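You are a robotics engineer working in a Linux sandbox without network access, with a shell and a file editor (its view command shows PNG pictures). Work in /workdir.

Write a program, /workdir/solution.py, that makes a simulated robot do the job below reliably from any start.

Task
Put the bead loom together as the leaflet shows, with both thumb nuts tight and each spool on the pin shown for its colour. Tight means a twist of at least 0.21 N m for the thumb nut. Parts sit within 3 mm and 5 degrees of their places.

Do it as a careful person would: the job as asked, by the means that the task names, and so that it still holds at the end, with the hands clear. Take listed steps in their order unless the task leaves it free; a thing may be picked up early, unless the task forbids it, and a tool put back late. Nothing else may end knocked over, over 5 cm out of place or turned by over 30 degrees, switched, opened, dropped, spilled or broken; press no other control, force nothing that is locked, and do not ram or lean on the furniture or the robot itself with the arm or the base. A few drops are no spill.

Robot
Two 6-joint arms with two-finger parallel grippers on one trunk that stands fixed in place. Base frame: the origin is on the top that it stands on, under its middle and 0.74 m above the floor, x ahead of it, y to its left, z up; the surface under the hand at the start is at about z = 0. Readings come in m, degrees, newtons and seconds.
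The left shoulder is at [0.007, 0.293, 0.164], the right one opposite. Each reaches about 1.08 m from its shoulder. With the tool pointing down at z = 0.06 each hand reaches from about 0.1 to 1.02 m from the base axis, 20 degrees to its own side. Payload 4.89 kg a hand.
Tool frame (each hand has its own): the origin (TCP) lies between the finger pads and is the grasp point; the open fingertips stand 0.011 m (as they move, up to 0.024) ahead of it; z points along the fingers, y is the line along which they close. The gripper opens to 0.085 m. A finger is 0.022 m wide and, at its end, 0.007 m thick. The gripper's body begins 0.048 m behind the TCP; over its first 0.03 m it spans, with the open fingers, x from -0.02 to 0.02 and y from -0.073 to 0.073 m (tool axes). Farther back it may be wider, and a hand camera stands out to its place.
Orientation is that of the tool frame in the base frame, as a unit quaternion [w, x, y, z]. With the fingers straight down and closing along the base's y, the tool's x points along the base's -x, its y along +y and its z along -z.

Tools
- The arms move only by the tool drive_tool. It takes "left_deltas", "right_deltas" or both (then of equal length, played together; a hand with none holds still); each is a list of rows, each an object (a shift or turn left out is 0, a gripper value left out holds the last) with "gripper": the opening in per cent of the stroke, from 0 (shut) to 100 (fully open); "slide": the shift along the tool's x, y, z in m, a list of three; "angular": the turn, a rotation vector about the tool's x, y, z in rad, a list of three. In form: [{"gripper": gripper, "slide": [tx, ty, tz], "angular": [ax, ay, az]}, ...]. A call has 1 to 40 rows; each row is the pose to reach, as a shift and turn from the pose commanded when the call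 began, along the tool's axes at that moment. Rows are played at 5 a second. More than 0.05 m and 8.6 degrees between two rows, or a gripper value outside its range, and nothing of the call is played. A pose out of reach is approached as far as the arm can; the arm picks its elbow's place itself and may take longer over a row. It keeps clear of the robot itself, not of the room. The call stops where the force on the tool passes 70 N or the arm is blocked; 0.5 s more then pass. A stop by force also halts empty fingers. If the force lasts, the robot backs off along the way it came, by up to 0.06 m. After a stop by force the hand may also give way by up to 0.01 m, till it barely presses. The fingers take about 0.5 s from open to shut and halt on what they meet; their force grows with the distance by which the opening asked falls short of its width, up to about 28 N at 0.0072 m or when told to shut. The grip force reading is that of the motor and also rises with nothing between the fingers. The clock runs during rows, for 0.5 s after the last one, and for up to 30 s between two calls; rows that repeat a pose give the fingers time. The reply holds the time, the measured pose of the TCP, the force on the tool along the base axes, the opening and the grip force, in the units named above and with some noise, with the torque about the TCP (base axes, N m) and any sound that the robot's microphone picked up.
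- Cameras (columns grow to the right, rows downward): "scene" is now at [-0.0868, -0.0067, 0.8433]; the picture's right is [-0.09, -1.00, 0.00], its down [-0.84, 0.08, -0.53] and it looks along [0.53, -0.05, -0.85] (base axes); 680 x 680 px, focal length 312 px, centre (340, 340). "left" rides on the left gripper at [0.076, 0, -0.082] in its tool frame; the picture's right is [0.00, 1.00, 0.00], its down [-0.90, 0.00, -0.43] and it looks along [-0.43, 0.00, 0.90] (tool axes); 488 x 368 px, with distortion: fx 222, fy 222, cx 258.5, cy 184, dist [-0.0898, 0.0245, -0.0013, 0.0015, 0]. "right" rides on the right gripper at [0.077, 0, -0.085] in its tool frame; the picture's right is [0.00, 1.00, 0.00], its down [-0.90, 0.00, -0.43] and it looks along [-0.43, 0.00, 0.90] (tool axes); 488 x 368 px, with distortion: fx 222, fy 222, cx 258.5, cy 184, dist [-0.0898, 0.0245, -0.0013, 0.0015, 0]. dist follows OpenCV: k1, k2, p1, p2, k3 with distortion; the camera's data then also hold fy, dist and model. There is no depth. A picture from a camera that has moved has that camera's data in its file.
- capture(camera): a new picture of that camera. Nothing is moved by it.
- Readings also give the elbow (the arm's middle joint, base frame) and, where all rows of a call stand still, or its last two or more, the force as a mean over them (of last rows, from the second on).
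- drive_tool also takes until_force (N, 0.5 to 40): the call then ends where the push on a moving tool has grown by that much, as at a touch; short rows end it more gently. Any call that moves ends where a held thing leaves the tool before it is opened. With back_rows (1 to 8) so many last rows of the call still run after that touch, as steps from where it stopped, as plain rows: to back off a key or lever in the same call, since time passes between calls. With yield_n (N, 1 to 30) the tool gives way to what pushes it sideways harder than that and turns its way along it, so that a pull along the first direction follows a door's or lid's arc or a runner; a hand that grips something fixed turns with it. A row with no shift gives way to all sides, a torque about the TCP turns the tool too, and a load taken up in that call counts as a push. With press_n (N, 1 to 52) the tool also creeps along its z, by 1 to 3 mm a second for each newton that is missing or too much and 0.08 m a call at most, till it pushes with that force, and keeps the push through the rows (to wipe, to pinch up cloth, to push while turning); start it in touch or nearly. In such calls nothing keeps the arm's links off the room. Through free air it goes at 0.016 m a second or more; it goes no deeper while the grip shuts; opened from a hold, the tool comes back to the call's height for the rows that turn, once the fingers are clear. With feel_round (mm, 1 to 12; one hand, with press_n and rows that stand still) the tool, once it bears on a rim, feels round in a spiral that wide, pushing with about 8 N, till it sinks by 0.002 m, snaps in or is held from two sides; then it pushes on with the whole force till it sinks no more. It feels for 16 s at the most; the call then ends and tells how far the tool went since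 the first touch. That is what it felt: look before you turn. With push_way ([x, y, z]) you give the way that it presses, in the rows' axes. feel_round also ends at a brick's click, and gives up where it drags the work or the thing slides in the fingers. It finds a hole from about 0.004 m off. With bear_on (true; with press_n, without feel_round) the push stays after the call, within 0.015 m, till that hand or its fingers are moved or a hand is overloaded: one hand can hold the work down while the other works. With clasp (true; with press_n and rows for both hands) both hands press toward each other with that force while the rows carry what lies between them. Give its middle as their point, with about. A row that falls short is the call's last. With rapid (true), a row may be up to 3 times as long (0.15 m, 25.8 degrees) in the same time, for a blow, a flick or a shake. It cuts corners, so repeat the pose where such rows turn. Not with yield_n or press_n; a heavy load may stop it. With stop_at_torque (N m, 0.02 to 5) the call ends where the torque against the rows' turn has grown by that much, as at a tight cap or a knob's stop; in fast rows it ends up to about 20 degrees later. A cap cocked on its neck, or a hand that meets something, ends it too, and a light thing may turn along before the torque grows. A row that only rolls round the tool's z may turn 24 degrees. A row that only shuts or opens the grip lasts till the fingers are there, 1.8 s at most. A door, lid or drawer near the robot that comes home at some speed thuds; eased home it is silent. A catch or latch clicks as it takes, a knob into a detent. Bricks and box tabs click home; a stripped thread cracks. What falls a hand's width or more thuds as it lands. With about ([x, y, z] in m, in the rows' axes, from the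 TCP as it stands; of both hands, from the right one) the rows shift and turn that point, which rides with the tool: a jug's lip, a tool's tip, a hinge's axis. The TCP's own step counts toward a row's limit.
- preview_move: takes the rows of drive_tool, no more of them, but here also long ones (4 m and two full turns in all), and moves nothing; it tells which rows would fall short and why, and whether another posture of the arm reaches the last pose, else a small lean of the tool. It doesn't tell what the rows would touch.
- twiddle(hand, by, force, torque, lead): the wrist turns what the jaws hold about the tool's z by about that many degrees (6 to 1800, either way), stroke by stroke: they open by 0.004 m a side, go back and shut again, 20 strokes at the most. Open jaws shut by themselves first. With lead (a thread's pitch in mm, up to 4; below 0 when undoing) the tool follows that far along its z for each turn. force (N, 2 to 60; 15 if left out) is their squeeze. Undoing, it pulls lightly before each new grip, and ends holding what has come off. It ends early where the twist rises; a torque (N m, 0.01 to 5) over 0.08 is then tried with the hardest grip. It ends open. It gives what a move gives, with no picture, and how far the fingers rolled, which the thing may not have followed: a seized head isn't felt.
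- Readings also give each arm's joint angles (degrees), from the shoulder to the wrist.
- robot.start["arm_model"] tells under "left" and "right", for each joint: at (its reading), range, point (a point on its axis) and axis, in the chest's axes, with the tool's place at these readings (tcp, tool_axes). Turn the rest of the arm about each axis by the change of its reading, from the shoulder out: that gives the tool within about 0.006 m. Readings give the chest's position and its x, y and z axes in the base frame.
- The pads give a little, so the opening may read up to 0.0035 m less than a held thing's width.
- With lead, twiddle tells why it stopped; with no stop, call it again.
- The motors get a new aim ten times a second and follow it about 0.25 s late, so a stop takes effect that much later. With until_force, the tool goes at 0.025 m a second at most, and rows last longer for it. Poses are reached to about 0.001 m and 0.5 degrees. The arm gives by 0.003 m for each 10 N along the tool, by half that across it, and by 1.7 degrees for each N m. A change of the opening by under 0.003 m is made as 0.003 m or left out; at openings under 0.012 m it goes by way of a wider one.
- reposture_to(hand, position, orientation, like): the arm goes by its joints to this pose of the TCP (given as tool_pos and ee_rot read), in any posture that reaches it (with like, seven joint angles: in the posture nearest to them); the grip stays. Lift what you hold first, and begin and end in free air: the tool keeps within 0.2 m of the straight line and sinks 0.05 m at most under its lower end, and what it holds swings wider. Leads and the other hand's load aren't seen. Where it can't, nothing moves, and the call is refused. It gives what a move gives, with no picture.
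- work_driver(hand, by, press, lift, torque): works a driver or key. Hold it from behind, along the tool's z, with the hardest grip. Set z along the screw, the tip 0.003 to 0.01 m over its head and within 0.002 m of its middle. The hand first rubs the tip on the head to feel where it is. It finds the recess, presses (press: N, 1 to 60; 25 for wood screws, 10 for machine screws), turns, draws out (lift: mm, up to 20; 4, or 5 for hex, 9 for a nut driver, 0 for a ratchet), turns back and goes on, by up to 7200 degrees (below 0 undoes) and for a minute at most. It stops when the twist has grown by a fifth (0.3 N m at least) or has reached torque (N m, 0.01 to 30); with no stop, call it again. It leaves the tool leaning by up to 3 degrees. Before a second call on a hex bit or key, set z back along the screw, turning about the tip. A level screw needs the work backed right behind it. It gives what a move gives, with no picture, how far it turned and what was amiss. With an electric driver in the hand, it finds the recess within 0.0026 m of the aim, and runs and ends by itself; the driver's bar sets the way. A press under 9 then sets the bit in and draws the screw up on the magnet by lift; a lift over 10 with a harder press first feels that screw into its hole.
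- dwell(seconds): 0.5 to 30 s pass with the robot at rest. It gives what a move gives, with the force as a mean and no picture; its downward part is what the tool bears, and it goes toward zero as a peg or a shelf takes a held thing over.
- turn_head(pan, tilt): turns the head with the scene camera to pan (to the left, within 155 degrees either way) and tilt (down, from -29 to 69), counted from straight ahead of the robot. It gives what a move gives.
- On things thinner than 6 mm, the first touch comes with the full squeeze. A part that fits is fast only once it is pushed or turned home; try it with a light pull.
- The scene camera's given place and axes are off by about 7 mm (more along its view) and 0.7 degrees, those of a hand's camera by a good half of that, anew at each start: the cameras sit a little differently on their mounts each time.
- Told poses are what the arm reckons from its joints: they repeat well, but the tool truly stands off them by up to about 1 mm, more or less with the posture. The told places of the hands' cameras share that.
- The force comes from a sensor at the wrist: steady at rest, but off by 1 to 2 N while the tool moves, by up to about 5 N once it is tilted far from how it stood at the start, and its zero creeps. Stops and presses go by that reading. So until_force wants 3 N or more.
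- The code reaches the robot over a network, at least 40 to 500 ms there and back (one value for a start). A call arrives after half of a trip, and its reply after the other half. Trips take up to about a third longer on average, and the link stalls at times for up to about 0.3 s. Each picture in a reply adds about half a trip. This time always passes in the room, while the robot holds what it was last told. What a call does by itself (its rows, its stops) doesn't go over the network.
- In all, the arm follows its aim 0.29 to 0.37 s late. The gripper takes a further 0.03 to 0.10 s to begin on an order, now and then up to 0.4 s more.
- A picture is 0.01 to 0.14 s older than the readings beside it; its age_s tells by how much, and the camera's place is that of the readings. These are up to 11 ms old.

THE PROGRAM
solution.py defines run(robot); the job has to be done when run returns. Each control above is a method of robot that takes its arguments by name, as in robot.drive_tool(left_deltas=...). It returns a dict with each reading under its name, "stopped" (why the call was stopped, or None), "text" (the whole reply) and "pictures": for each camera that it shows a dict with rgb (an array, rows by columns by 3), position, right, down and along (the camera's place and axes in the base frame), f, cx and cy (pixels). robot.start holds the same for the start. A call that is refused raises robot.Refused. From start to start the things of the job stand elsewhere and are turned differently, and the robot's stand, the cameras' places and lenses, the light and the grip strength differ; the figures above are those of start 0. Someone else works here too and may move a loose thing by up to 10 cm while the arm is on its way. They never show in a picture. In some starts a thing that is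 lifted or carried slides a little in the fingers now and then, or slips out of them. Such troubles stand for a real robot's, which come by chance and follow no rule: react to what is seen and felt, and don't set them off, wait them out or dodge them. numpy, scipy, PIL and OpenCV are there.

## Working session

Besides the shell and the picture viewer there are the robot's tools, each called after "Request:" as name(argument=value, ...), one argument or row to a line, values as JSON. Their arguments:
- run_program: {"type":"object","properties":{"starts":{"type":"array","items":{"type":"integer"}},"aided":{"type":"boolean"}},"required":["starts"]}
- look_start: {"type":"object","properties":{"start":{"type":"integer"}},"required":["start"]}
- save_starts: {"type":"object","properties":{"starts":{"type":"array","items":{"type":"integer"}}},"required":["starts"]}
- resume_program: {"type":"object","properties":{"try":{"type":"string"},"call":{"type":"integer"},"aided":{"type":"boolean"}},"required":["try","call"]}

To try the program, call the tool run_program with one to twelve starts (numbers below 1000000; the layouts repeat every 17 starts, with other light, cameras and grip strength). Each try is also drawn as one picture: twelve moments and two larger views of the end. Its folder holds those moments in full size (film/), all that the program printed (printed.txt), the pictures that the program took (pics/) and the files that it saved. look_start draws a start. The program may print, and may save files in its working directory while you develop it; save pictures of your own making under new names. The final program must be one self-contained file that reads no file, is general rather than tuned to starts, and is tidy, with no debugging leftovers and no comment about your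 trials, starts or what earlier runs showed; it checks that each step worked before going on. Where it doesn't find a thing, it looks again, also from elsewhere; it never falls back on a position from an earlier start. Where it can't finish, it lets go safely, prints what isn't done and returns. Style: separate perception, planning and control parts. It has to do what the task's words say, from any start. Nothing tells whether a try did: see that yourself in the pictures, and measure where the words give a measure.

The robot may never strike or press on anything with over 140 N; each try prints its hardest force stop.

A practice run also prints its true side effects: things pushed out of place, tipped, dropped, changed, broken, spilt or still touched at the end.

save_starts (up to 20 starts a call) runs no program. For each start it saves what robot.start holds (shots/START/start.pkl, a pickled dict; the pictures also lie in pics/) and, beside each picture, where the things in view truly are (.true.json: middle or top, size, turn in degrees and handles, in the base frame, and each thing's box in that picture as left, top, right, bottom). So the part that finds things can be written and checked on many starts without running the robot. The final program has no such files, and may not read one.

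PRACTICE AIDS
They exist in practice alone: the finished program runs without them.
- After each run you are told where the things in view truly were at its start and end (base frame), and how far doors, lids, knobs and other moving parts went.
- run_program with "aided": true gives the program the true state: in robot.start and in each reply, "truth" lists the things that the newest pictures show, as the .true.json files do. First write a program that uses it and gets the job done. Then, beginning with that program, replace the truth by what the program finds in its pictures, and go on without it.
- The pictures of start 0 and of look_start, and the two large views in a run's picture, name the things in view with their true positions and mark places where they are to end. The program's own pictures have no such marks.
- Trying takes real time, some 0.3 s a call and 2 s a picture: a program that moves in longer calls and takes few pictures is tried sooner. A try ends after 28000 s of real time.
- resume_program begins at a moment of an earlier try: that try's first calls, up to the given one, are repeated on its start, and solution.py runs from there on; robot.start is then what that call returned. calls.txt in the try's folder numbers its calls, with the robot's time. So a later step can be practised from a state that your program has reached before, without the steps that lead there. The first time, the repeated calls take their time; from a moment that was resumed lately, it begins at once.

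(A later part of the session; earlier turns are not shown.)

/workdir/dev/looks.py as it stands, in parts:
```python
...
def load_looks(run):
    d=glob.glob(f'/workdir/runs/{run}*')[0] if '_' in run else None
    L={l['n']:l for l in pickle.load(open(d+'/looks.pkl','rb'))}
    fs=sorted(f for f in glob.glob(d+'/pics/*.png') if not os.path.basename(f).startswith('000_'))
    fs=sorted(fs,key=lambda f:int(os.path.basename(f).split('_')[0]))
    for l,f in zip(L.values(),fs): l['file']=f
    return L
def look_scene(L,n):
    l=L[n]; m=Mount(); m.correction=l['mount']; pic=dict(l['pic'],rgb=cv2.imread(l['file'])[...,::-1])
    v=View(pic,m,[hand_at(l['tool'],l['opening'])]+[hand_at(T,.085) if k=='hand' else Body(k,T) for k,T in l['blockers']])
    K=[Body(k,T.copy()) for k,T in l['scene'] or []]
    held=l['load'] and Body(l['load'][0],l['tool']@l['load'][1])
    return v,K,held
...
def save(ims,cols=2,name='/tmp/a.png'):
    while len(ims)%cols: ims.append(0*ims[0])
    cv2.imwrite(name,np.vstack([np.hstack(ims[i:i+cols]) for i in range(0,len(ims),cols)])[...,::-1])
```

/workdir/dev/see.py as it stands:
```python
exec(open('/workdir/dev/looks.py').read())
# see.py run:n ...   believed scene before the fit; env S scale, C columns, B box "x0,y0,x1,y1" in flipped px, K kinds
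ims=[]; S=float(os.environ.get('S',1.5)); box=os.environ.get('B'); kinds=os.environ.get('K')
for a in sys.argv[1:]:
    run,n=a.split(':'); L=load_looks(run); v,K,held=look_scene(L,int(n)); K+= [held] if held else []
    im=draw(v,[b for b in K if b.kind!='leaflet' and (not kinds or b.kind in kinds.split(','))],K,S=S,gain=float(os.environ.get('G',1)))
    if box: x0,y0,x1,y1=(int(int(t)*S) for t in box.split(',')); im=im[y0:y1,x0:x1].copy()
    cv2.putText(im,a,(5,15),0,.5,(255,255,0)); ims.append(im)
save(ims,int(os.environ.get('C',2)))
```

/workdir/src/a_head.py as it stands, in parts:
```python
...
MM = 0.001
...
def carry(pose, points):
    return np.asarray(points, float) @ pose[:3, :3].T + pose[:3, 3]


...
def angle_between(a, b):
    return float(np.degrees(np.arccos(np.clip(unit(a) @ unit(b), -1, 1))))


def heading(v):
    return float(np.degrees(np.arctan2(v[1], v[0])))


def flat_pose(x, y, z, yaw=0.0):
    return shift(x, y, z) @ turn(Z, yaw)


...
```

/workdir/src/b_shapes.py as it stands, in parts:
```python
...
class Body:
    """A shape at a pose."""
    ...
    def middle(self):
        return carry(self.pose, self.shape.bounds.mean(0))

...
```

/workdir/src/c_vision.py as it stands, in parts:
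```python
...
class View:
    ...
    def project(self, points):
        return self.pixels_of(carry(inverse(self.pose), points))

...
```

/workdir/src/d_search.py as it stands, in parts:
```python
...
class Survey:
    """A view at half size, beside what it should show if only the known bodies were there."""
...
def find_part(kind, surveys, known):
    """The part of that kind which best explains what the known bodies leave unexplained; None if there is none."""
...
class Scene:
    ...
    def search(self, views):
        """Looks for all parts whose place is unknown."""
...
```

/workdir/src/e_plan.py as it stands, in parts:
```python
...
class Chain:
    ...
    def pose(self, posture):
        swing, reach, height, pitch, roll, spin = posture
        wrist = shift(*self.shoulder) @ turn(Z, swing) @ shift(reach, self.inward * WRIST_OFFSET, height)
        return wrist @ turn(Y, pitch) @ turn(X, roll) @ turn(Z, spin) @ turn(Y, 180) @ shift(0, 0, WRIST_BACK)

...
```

```bash
cd /workdir; awk '$1>=440 && $1<=451' runs/017_start41/trace.txt | grep -e play -e grip | sed 's/  */ /g' | cut -c1-150; S=1.2 K=dish python3 dev/see.py 017_start41:444 017_start41:451; grep -h -e "plan dish.*->" -e "sight dish" runs/014_start24/trace.txt runs/013_start24/trace.txt| sed 's/  */ /g' | cut -c1-190 | head -12
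```

```text
440 881 play r 10 {'rapid': True} (220.9,-282.0,127.1 y65.0 t10.0) e [ 0.03 -0.09 -0.26] F [0.3 0.2 0.8] Tz 0.00 op 85.1 
443 884 play r 10 {'rapid': True} (226.3,-423.1,66.6 y0.1 t44.9) e [-0.18 -0.11 0.3 ] F [ 0.2 -0.4 1.5] Tz -0.06 op 64.4 
445 886 play r 2 {} (221.0,-425.7,60.3 y0.3 t44.8) e [0.34 0.08 0.1 ] F [ 0. -0.3 1.3] Tz -0.06 op 64.4 
446 888 play r 10 {'until_force': 5} (194.1,-426.1,34.2 y-0.7 t44.9) e [ 0.23 -0.02 0.03] F [ 0.2 -0.6 1.4] Tz -0.07 op 64.4 
447 889 grip 37 -> 47.9 F [ 0.8 -0.8 2.8] 39.8
448 891 play r 4 {} (192.8,-425.6,55.1 y-0.7 t44.6) e [-0.53 0.24 -2.04] F [ -0.8 -0.7 -15.3] Tz -0.14 op 47.9 
450 900 play r 40 {} (109.0,-180.1,44.2 y165.0 t45.0) e [ 0.07 -0.08 1.39] F [ 0.7 -0.5 0.2] Tz 0.04 op 47.6 
532 985 plan dish (179.7,-421.3,9.1 y1.3 t0.0) -> (211.1,-36.3,18.7 y-87.6 t0.1) None 3.3s
532 985 plan dish (179.7,-421.3,9.1 y1.3 t0.0) -> (211.1,-36.3,18.7 y-87.6 t0.1) None 5.1s
532 985 plan dish (179.7,-421.3,9.1 y1.3 t0.0) -> (120.0,-180.0,0.0 y0.0 t0.0) cost 14.0 g0.0 take (194.9,-421.0,34.4 y1.3 t45.0) put (105.3,-176.1,25.3 y165.0 t45.0) op 64/64 2.9s
535 1003 plan dish (179.7,-421.3,9.1 y1.3 t0.0) -> (211.1,-36.3,18.7 y-87.6 t0.1) None 3.2s
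535 1003 plan dish (179.7,-421.3,9.1 y1.3 t0.0) -> (211.1,-36.3,18.7 y-87.6 t0.1) None 5.6s
535 1003 plan dish (179.7,-421.3,9.1 y1.3 t0.0) -> (120.0,-180.0,0.0 y0.0 t0.0) cost 17.0 g0.0 take (194.9,-421.0,34.4 y1.3 t45.0) put (105.3,-176.1,25.3 y165.0 t45.0) op 64/64 3.3s
538 1018 plan dish (179.7,-421.3,9.1 y1.3 t0.0) -> (211.1,-36.3,18.7 y-87.6 t0.1) None 3.5s
538 1018 plan dish (179.7,-421.3,9.1 y1.3 t0.0) -> (211.1,-36.3,18.7 y-87.6 t0.1) None 5.8s
538 1018 plan dish (179.7,-421.3,9.1 y1.3 t0.0) -> (120.0,-180.0,0.0 y0.0 t0.0) cost 20.0 g0.0 take (194.9,-421.0,34.4 y1.3 t45.0) put (105.3,-176.1,25.3 y165.0 t45.0) op 64/64 3.5s
541 1034 plan dish (179.7,-421.3,9.1 y1.3 t0.0) -> (211.1,-36.3,18.7 y-87.6 t0.1) None 3.1s
541 1034 plan dish (179.7,-421.3,9.1 y1.3 t0.0) -> (211.1,-36.3,18.7 y-87.6 t0.1) None 5.1s
541 1034 plan dish (179.7,-421.3,9.1 y1.3 t0.0) -> (120.0,-180.0,0.0 y0.0 t0.0) cost 23.0 g0.0 take (194.9,-421.0,34.4 y1.3 t45.0) put (105.3,-176.1,25.3 y165.0 t45.0) op 64/64 3.2s
```

View /tmp/a.png

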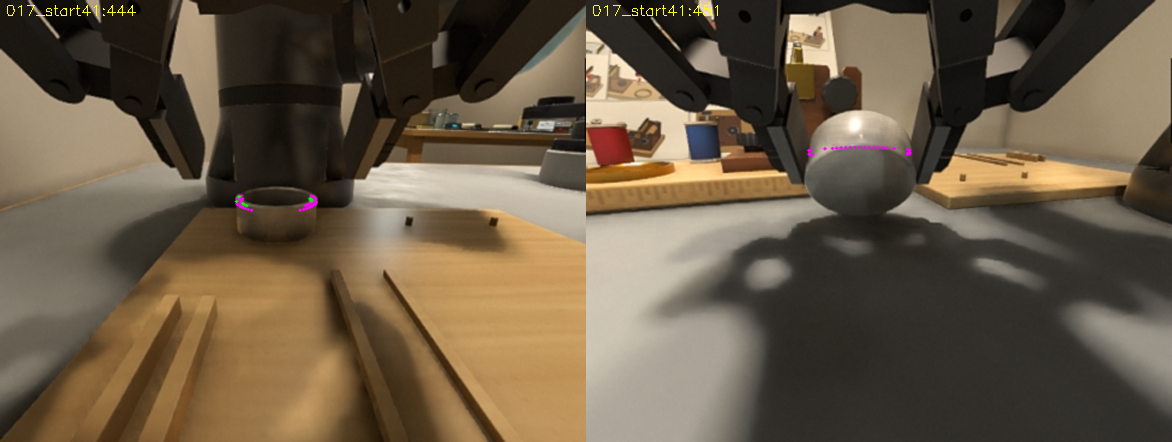

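```bash
cd /workdir; python3 - <<'E'
import re,glob
for f in sorted(glob.glob('runs/01[3-7]*/trace.txt')):
    last=''
    for l in open(f):
        if ' plan ' in l: last=' '.join(l.split()[3:4])
        m=re.search(r'play .*F \[\s*(\S+)\s+(\S+)\s+(\S+?)\s*\]',l)
        if m and (float(m[3])<-5 or 'left the tool' in l): print(f[5:16],last,re.sub(' +',' ',l)[:130].strip())
E
for r in 39 47 41; do grep -e MISHAP -e " find " -e "plan.*->" -e "sight" runs/017_start$r/trace.txt | awk '$1>45' | grep -A4 "left the tool" | sed 's/  */ /g' | cut -c1-170; done
```

```text
014_start24 comb 332 656 play l 41 {} (312.1,317.5,152.6 y-43.9 t0.1) e [ 0.29 -0.01 -0. ] F [-0.2 0.4 0.5] Tz -0.02 op 0.0 stopped in row..ng left
015_start36 nut 189 382 play r 19 {'until_force': 4} (233.6,-73.2,64.4 y-6.5 t14.8) e [ 0.09 -0.1 -0.02] F [-0.1 0.9 -5.2] Tz -0.03 op 28.1 stoppe
015_start36 roller 232 457 play l 12 {} (384.3,323.3,143.5 y175.9 t0.3) e [0.21 0.04 0.11] F [ 0.2 0.3 -0.2] Tz -0.01 op 0.0 stopped in row..ng left
016_start40 roller 291 600 play l 17 {} (315.1,172.4,143.4 y176.4 t0.2) e [-0.02 -0.01 -0.04] F [0.2 0.4 0.2] Tz 0.00 op 10.8 stopped in row..ng left
017_start39 roller 282 576 play l 55 {} (344.7,300.7,143.9 y-102.5 t0.6) e [ 0.32 -0.15 0.06] F [ 0.3 0.8 -0.2] Tz -0.04 op 11.2 stopped in row..ng l
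017_start39 comb 328 666 play l 25 {} (396.4,176.2,150.9 y-176.4 t0.3) e [-0.18 0.12 -0.2 ] F [1.1 0.3 0.2] Tz 0.02 op 0.0 stopped in row..ng left
017_start39 comb 371 728 play r 4 {} (434.6,-452.0,70.3 y178.9 t0.3) e [-0.03 0.15 0.06] F [-0.3 0.9 -0.5] Tz -0.02 op 0.0 stopped in row..ng left
017_start39 comb 390 753 play r 4 {} (433.8,-448.6,70.2 y0.8 t0.5) e [-0. -0.02 0.12] F [-0.4 0.5 -1. ] Tz -0.02 op 0.0 stopped in row..ng left the
017_start41 blue 401 794 play l 50 {} (228.6,276.0,149.6 y-75.3 t21.5) e [ 0. -0.02 0.23] F [0. 0.3 2.6] Tz 0.00 op 15.7 stopped in row..ng left th
017_start41 dish 448 891 play r 4 {} (192.8,-425.6,55.1 y-0.7 t44.6) e [-0.53 0.24 -2.04] F [ -0.8 -0.7 -15.3] Tz -0.14 op 47.9
017_start47 frame 92 154 play l 32 {} (283.5,98.7,119.8 y-91.6 t0.4) e [ 0.04 0.07 -0.01] F [-0.1 -0.1 -0.2] Tz 0.02 op 0.0 stopped in row..ng left
282 576 MISHAP the left arm was stopped: stopped in row 6 (left hand): the held thing left the tool; the commanded pose is now the measured one
291 585 find roller (380.3,293.3,20.3 y169.7 t0.0) (0.720221221446991, 388)
291 585 plan roller (380.3,293.3,20.3 y169.7 t0.0) -> (321.6,101.1,68.3 y94.5 t0.1) cost 0.6 g0.0 w22 take (380.3,293.3,37.0 y-100.3 t0.0) put (321.7,101.1,85.1 y4.5 t0.1
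305 616 sight roller 0.64/151 load [-0.00 0.00 -0.00|-0.0 0.0 0.0] TRUE-est [ 0.2 -0.2 0.4] yaw -85.0 tilt 136
310 642 sight roller 0.54/105 load [-0.00 -0.00 0.00|-0.0 -0.0 0.0] TRUE-est [0. 0.4 0.9] yaw -86.0 tilt 136
--
328 666 MISHAP the left arm was stopped: stopped in row 16 (left hand): the held thing left the tool; the commanded pose is now the measured one
337 678 find comb (417.6,223.8,8.8 y93.0 t0.0) (0.7134844660758972, 423)
337 678 plan comb (417.6,223.8,8.8 y93.0 t0.0) -> (325.1,75.8,71.9 y94.3 t0.1) cost 0.0 g0.0 w6 take (417.6,223.8,45.2 y-177.0 t0.0) put (325.1,75.8,108.3 y-175.7 t0.1) o
350 696 sight comb 0.50/58 load [-0.00 0.00 -0.00|-0.0 0.0 0.0] TRUE-est [-1.1 0.6 0. ] yaw -86.0 tilt 0
359 712 plan comb (436.2,-451.6,8.2 y89.4 t1.6) -> (342.8,-167.4,71.9 y-85.8 t0.1) cost 0.2 g0.0 w6 take (436.6,-450.7,44.6 y179.4 t1.6) put (342.9,-167.4,108.4 y-175.8 t
371 728 MISHAP the right arm was stopped: stopped in row 4 (right hand): the held thing left the tool; the commanded pose is now the measured one
380 739 find comb (433.9,-452.5,10.2 y90.1 t5.1) (0.7252324223518372, 450)
380 739 plan comb (433.9,-452.5,10.2 y90.1 t5.1) -> (342.9,-166.4,71.9 y-85.9 t0.1) cost 0.4 g0.0 w6 take (433.9,-449.2,46.5 y0.1 t5.1) put (342.9,-166.4,108.3 y-175.9 t0
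390 753 MISHAP the right arm was stopped: stopped in row 4 (right hand): the held thing left the tool; the commanded pose is now the measured one
399 762 find comb (435.9,-449.0,6.6 y90.6 t1.4) (0.6952207088470459, 382)
399 762 plan comb (435.9,-449.0,6.6 y90.6 t1.4) -> (342.8,-166.1,71.8 y-86.0 t0.1) cost 1.0 g1.0 w6 take (423.3,-448.4,46.8 y-179.4 t1.4) put (330.9,-166.9,112.3 y-176.0 
412 785 sight comb 0.26/56 load [-0.00 0.00 0.00|-0.0 0.0 0.0] TRUE-est [-0.6 -0.1 0.4] yaw -86.0 tilt 1
420 798 plan red (347.6,-356.7,27.2 y0.2 t0.0) -> (366.8,-4.7,36.0 y-85.9 t0.1) cost 0.2 g0.0 w27 take (347.6,-356.7,39.1 y45.2 t0.0) put (366.9,-4.7,48.0 y-85.9 t0.1) op
 92 154 MISHAP the left arm was stopped: stopped in row 32 (left hand): the held thing left the tool; the commanded pose is now the measured one
101 163 find frame (244.6,91.0,17.3 y88.5 t0.0) (0.6902487874031067, 882)
101 163 find comb (334.3,379.2,8.8 y84.4 t0.0) (0.49640143570853607, 195)
101 163 plan nut (197.4,281.6,8.9 y-0.0 t0.0) -> (244.2,61.5,34.0 y88.9 t0.0) cost 1.3 g0.3 w28 take (197.4,276.5,39.2 y90.0 t15.0) put (242.8,56.5,64.3 y73.9 t15.0) op 4
114 190 sight nut 0.75/59 load [-0.00 0.00 0.00|0.0 -0.0 -0.0] TRUE-est [-0.3 -0.3 0.3] yaw -105.0 tilt 0
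401 794 MISHAP the left arm was stopped: stopped in row 12 (left hand): the held thing left the tool; the commanded pose is now the measured one
410 802 find blue (206.7,280.2,27.1 y0.0 t0.0) (0.9086288809776306, 302)
410 802 plan blue (206.7,280.2,27.1 y0.0 t0.0) -> (277.1,-76.2,36.6 y-88.8 t0.1) cost 1.4 g0.3 w27 take (206.7,275.3,45.4 y90.0 t15.0) put (277.1,-71.3,55.0 y-88.8 t14.9)
424 834 sight blue 0.66/59 load [0.00 0.00 0.00|-0.0 -0.0 0.0] TRUE-est [-0.7 -0.5 0.5] yaw -150.0 tilt 0
429 862 sight blue 0.54/62 load [0.00 0.00 0.00|0.0 -0.0 0.0] TRUE-est [-0.8 -1.2 0.2] yaw -149.0 tilt 0
```

```bash
cd /workdir; cat > solution.py <<'E'
import numpy as np
from scipy.spatial.transform import Rotation
def run(robot):
    r=robot.start
    R=Rotation.from_quat(np.roll(r['right_ee_rot'],-1)).as_matrix()
    for k in range(12):
        d=(R.T@[0,0,0.004]).tolist()
        r=robot.drive_tool(right_deltas=[{'slide':d}]*3)
        t=[(x['centre'],x['tilt']) for x in robot.capture(camera='right')['truth'] if 'dish' in x['name']]
        print(r['right_tool_pos'],r['right_contact_force'],r['right_torque'],r['right_opening'],t)
E
```

```text
(no output)
```

Request:
resume_program(
  try="017_start41",
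  call=447,
  aided=true,
)

```text
start 41: the program ran to its end; ended at 905 s after 24 calls; force stops 0; side effects: loom dish is still touched; picture: runs/018_start41/film.png
truly, at the start (base frame, m): loom bed middle [0.232, -0.035, 0.024], turned -87.0 degrees; end frame middle [0.285, 0.222, 0.044], turned 0.0 degrees; warp roller middle [0.285, 0.314, 0.021], turned -90.0 degrees; spring comb middle [0.285, 0.38, 0.025], turned -90.0 degrees; thread spool middle [0.18, 0.324, 0.027], turned 76.0 degrees; end frame middle [0.286, -0.292, 0.044], turned 0.0 degrees; warp roller middle [0.322, -0.425, 0.02], turned 94.0 degrees; spring comb middle [0.286, -0.45, 0.025], turned -90.0 degrees; thread spool middle [0.196, -0.359, 0.027], turned -113.0 degrees; bead dish middle [0.18, -0.422, 0.019], turned -90.0 degrees; thumb nut middle [0.15, 0.256, 0.017], turned 135.0 degrees; thumb nut middle [0.188, -0.287, 0.017], turned -178.0 degrees; leaflet middle [0.481, -0.022, 0.133], turned -90.0 degrees; parts board middle [0.246, -0.36, 0.009], turned -90.0 degrees
truly, at the end (base frame, m): loom bed middle [0.242, -0.039, 0.024], turned -88.0 degrees; end frame middle [0.238, 0.075, 0.053], turned 91.0 degrees; warp roller middle [0.238, 0.107, 0.068], turned 91.0 degrees; spring comb middle [0.238, 0.082, 0.088], turned 91.0 degrees; thread spool middle [0.278, -0.075, 0.036], turned -149.0 degrees; end frame middle [0.245, -0.154, 0.053], turned -88.0 degrees; warp roller middle [0.247, -0.186, 0.068], turned 92.0 degrees; spring comb middle [0.246, -0.161, 0.088], turned 92.0 degrees; thread spool middle [0.276, -0.001, 0.036], turned 83.0 degrees; bead dish middle [0.182, -0.426, 0.066], turned -86.0 degrees; thumb nut middle [0.239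, 0.046, 0.036], turned 110.0 degrees; thumb nut middle [0.244, -0.124, 0.036], turned -169.0 degrees; parts board middle [0.246, -0.361, 0.009], turned -90.0 degrees; parts board middle [0.245, 0.29, 0.009], turned -90.0 degrees
[0.1938, -0.426, 0.0376] [0.2, -0.8, 0.9] [0.11, -0.09, -0.09] 0.0479 [([0.179, -0.426, 0.022], 0)]
[0.1937, -0.426, 0.0407] [1.3, -1.1, -3.9] [0.12, -0.23, -0.1] 0.0479 [([0.179, -0.426, 0.025], 0)]
[0.1942, -0.4259, 0.0447] [3.5, -1.2, -5.7] [0.12, -0.26, -0.13] 0.0479 [([0.181, -0.426, 0.029], 10)]
[0.1943, -0.4258, 0.049] [1.1, -0.1, -4.7] [0.11, -0.28, -0.13] 0.0479 [([0.181, -0.426, 0.033], 21)]
[0.1936, -0.4257, 0.0517] [0.7, -1.0, -9.8] [0.13, -0.4, -0.15] 0.0479 [([0.181, -0.426, 0.036], 28)]
[0.193, -0.4256, 0.0544] [1.4, -1.2, -14.2] [0.17, -0.59, -0.12] 0.0479 [([0.181, -0.426, 0.039], 34)]
[0.1926, -0.4256, 0.0573] [-0.6, -1.4, -17.9] [0.17, -0.71, -0.16] 0.0479 [([0.181, -0.425, 0.042], 40)]
[0.1938, -0.4257, 0.066] [0.3, -1.0, 1.0] [0.12, -0.09, -0.12] 0.0476 [([0.182, -0.426, 0.05], 51)]
[0.194, -0.4255, 0.0698] [0.1, -0.5, 0.6] [0.07, -0.1, -0.08] 0.0476 [([0.182, -0.426, 0.054], 51)]
[0.1939, -0.4254, 0.0732] [0.2, -0.6, 0.9] [0.1, -0.07, -0.08] 0.0476 [([0.182, -0.426, 0.057], 51)]
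[0.1941, -0.4256, 0.0776] [0.2, -1.0, 0.4] [0.12, -0.02, -0.14] 0.0476 [([0.182, -0.426, 0.062], 51)]
[0.194, -0.4256, 0.0815] [0.1, -0.7, 0.6] [0.09, -0.06, -0.1] 0.0476 [([0.182, -0.426, 0.066], 51)]
```

```bash
cd /workdir; sed -n '/^class Shape/,/^STUD_X/p' src/b_shapes.py | sed -n '/def gap/,$p' | head -30; sed -n '/^def shoulder_shape/,/^RESTS/p' src/b_shapes.py | grep -v '^$' | head -80
```

```text
    def gap(self, points, limit, radii=0.0):
        """How far, at least, points or balls stay from the shape; limit if they are farther."""
        radii = np.broadcast_to(radii, len(points))
        near = np.max(np.maximum(self.bounds[0] - points, points - self.bounds[1]), 1) - radii < limit
        if not near.any():
            return limit
        planes, firsts = self.faces
        outside = np.maximum.reduceat(planes[:, :3] @ points[near].T - planes[:, 3:], firsts)
        return min(limit, float(np.min(outside - radii[near])))


BED_TOP, BOARD_TOP, PLATE_TOP, CHEEK_TOP = 18, 9, 10, 70.4
STUD_X, STUD_TOP, THREAD, DOWEL_X, DOWEL_TOP, FRAME_X = 85, 37, 6, 140, 28, 115
def shoulder_shape():
    """An arm's base; its shoulder stands out along +y."""
    return Shape(50).cylinder((0, 0), 78, 0, 230, "robot").cylinder((0, 164), 68, 0, 210, "robot", "y")
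SHAPES = {"bed": bed_shape(), "board": board_shape(), "frame": frame_shape(), "nut": nut_shape(),
          "roller": roller_shape(), "comb": comb_shape(), "red": spool_shape("red"), "blue": spool_shape("blue"),
          "dish": dish_shape(), "leaflet": leaflet_shape(), "shoulder": shoulder_shape(),
          "ring": Shape().tube((0, RING_Y), 25, 28, BED_TOP, RING_TOP, "brass"),
          "rails": Shape(4).box((-7, 7), (-24, 24), (0, 8), "pine")}
class Body:
    """A shape at a pose."""
    def __init__(self, kind, pose, shape=None):
        self.kind, self.pose, self.shape = kind, pose, shape or SHAPES[kind]
    @property
    def middle(self):
        return carry(self.pose, self.shape.bounds.mean(0))
    @property
    def radius(self):
        return np.linalg.norm(self.shape.bounds[1] - self.shape.bounds[0]) / 2
    @property
    def bottom(self):
        return carry(self.pose, self.shape.skin)[:, 2].min()
    def moved(self, pose):
        return Body(self.kind, pose, self.shape)
    def gap(self, other, limit):
        """How far, at least, two bodies stay apart; limit if they are farther."""
        if np.linalg.norm(self.middle - other.middle) > self.radius + other.radius + limit:
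            return limit
        relative = inverse(self.pose) @ other.pose
        limit = self.shape.gap(carry(relative, other.shape.skin), limit)
        return other.shape.gap(carry(inverse(relative), self.shape.skin), limit)
def joined(bodies):
    """Several bodies as one, in the frame of the first."""
    shape = Shape()
    for body in bodies:
        pose, own = inverse(bodies[0].pose) @ body.pose, body.shape
        turned, sides = pose[:3, :3].T, own.round_sides
        shape.planes += [np.c_[p[:, :3] @ turned, p[:, 3] + p[:, :3] @ turned @ pose[:3, 3]] for p in own.planes]
        shape.materials += own.materials
        shape.corners += [carry(pose, corners) for corners in own.corners]
        shape.edge_points = np.r_[shape.edge_points, carry(pose, own.edge_points)]
        shape.edge_tangents = np.r_[shape.edge_tangents, own.edge_tangents @ turned]
        shape.round_sides = np.r_[shape.round_sides, np.c_[carry(pose, sides[:, :3]), sides[:, 3:6] @ turned, sides[:, 6]]]
    return Body(bodies[0].kind, bodies[0].pose, shape)
def hand_at(pose, opening):
    return Body("hand", pose, hand_shape(round(opening / MM)))
def spins(axis, step):
    return [turn(axis, angle) for angle in range(0, 360, step)]
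def rest(up, yaw_span, doubt):
    """A way to lie: the turn that brings a direction of the part upward, the yaws that differ, and how unusual it is."""
    return Rest(turn(unit(np.cross(up, Z) + 1e-9 * X), angle_between(np.array(up, float), Z)), yaw_span, doubt)
Rest = namedtuple("Rest", "turn yaw_span doubt")
SPOOL_RESTS = [rest(Z, 0, 0), rest(X, 180, 0.05)]
RESTS = {"frame": [rest(Z, 360, 0)] + [rest(up, 360, 0.1) for up in (-X, Y, -Y, -Z, (1, 0, -0.8))],
```

```bash
cd /workdir; cat > /tmp/t38.py <<'E'
exec(open('/workdir/dev/looks.py').read())
np.set_printoptions(precision=1)
L=load_looks('017_start43'); V=[]
for n in [n for n in L if n<40]:
    L[n]['mount']=L[236 if L[n]['side']=='left' else 42]['mount']; V.append(look_scene(L,n)[0])
K=[b for b in look_scene(L,42)[1] if not(b.kind=='comb' and b.middle[1]>0) and b.kind!='nut']
_s=settle
def settle(b,v,k,**o):
    m=b.middle*1000,heading(b.pose[:3,1]),angle_between(b.pose[:3,2],Z); r=_s(b,v,k,**o); print(m[0],'%.0f %.0f'%m[1:],'->',b.middle*1000,'%.0f %.0f'%(heading(b.pose[:3,1]),angle_between(b.pose[:3,2],Z)),r); return r
b=find_part('comb',[Survey(v,K) for v in V],K); print(b.middle*1000)
settle(Body('comb',flat_pose(.335,.48,.009,90)),V,K)
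E
python3 /tmp/t38.py
```

```text
[333.9 480.   24.3] -174 0 -> [335.9 482.1  24.3] -177 0 (0.5220220685005188, 490)
[346.4 479.1  24.3] 178 0 -> [346.8 478.3  32.7] -178 7 (0.53681480884552, 439)
[338.8 489.9  11.4] 2 90 -> [336.5 488.2  11.5] -0 90 (0.36183735728263855, 348)
[346.8 478.3  32.7]
[335.  480.   24.7] 180 0 -> [335.8 480.7  24.3] -180 0 (0.5401781797409058, 492)
```

```bash
cd /workdir; sed -n '/^def board_shape/,/^$/p;/^def comb_shape/,/^$/p' src/b_shapes.py; grep -n "    def box" -A3 src/b_shapes.py; grep -n '"board"' src/*.py | cut -c1-120; cat > /tmp/t39.py <<'E'
exec(open('/workdir/dev/looks.py').read())
L=load_looks('017_start41'); ims=[]
for n in (444,):
    v,K,_=look_scene(L,n); B=[b for b in K if b.kind=='board' and b.middle[1]<0][0]
    im=cv2.resize(np.clip(v.image*1.3,0,255).astype(np.uint8),None,fx=3,fy=3,interpolation=cv2.INTER_CUBIC)
    def ln(a,b,c): p=v.project(carry(B.pose,np.linspace(a,b,9)*MM)); cv2.polylines(im,[((p+.5)*3-.5).round().astype(np.int32)],False,c,1)
    for x in (-97,-93,-87,-83):
        ln((x,-64,15),(x,-16,15),(0,255,0))
    for x in (-97,-83): ln((x,-16,9),(x,-16,15),(0,255,255)); ln((x,-64,9),(x,-16,9),(255,0,255))
    ims.append(np.ascontiguousarray(im[::-1,::-1][600:1104,100:1200]))
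save(ims,1); print(heading(B.pose[:3,0]),B.middle)
E
python3 /tmp/t39.py
```

```text
def board_shape():
    return Shape(5).box((-120, 120), (-110, 110), (0, BOARD_TOP), "pine")

def comb_shape():
    shape = Shape(2).box((-2.5, 2.5), (-41.5, 41.5), (0, 26), "brass")
    return shape.cylinder((0, 28.5), 2.9, -36, 36, "spring", "y")

61:    def box(self, xs, ys, zs, material, edges=True):
62-        outline = [(xs[0], ys[0]), (xs[1], ys[0]), (xs[1], ys[1]), (xs[0], ys[1])]
63-        return self.prism(outline, min(zs), max(zs), material, edges=edges)
64-
src/b_shapes.py:221:SHAPES = {"bed": bed_shape(), "board": board_shape(), "frame": frame_shape(), "nut": nut_shape(),
src/d_search.py:126:    return [Body("board", best_rectangle(wood, (0.24, 0.22), range(45, 135, 3), side * CHART[..., 1]
90.11995553667737 [ 0.2461 -0.3603  0.0045]
```

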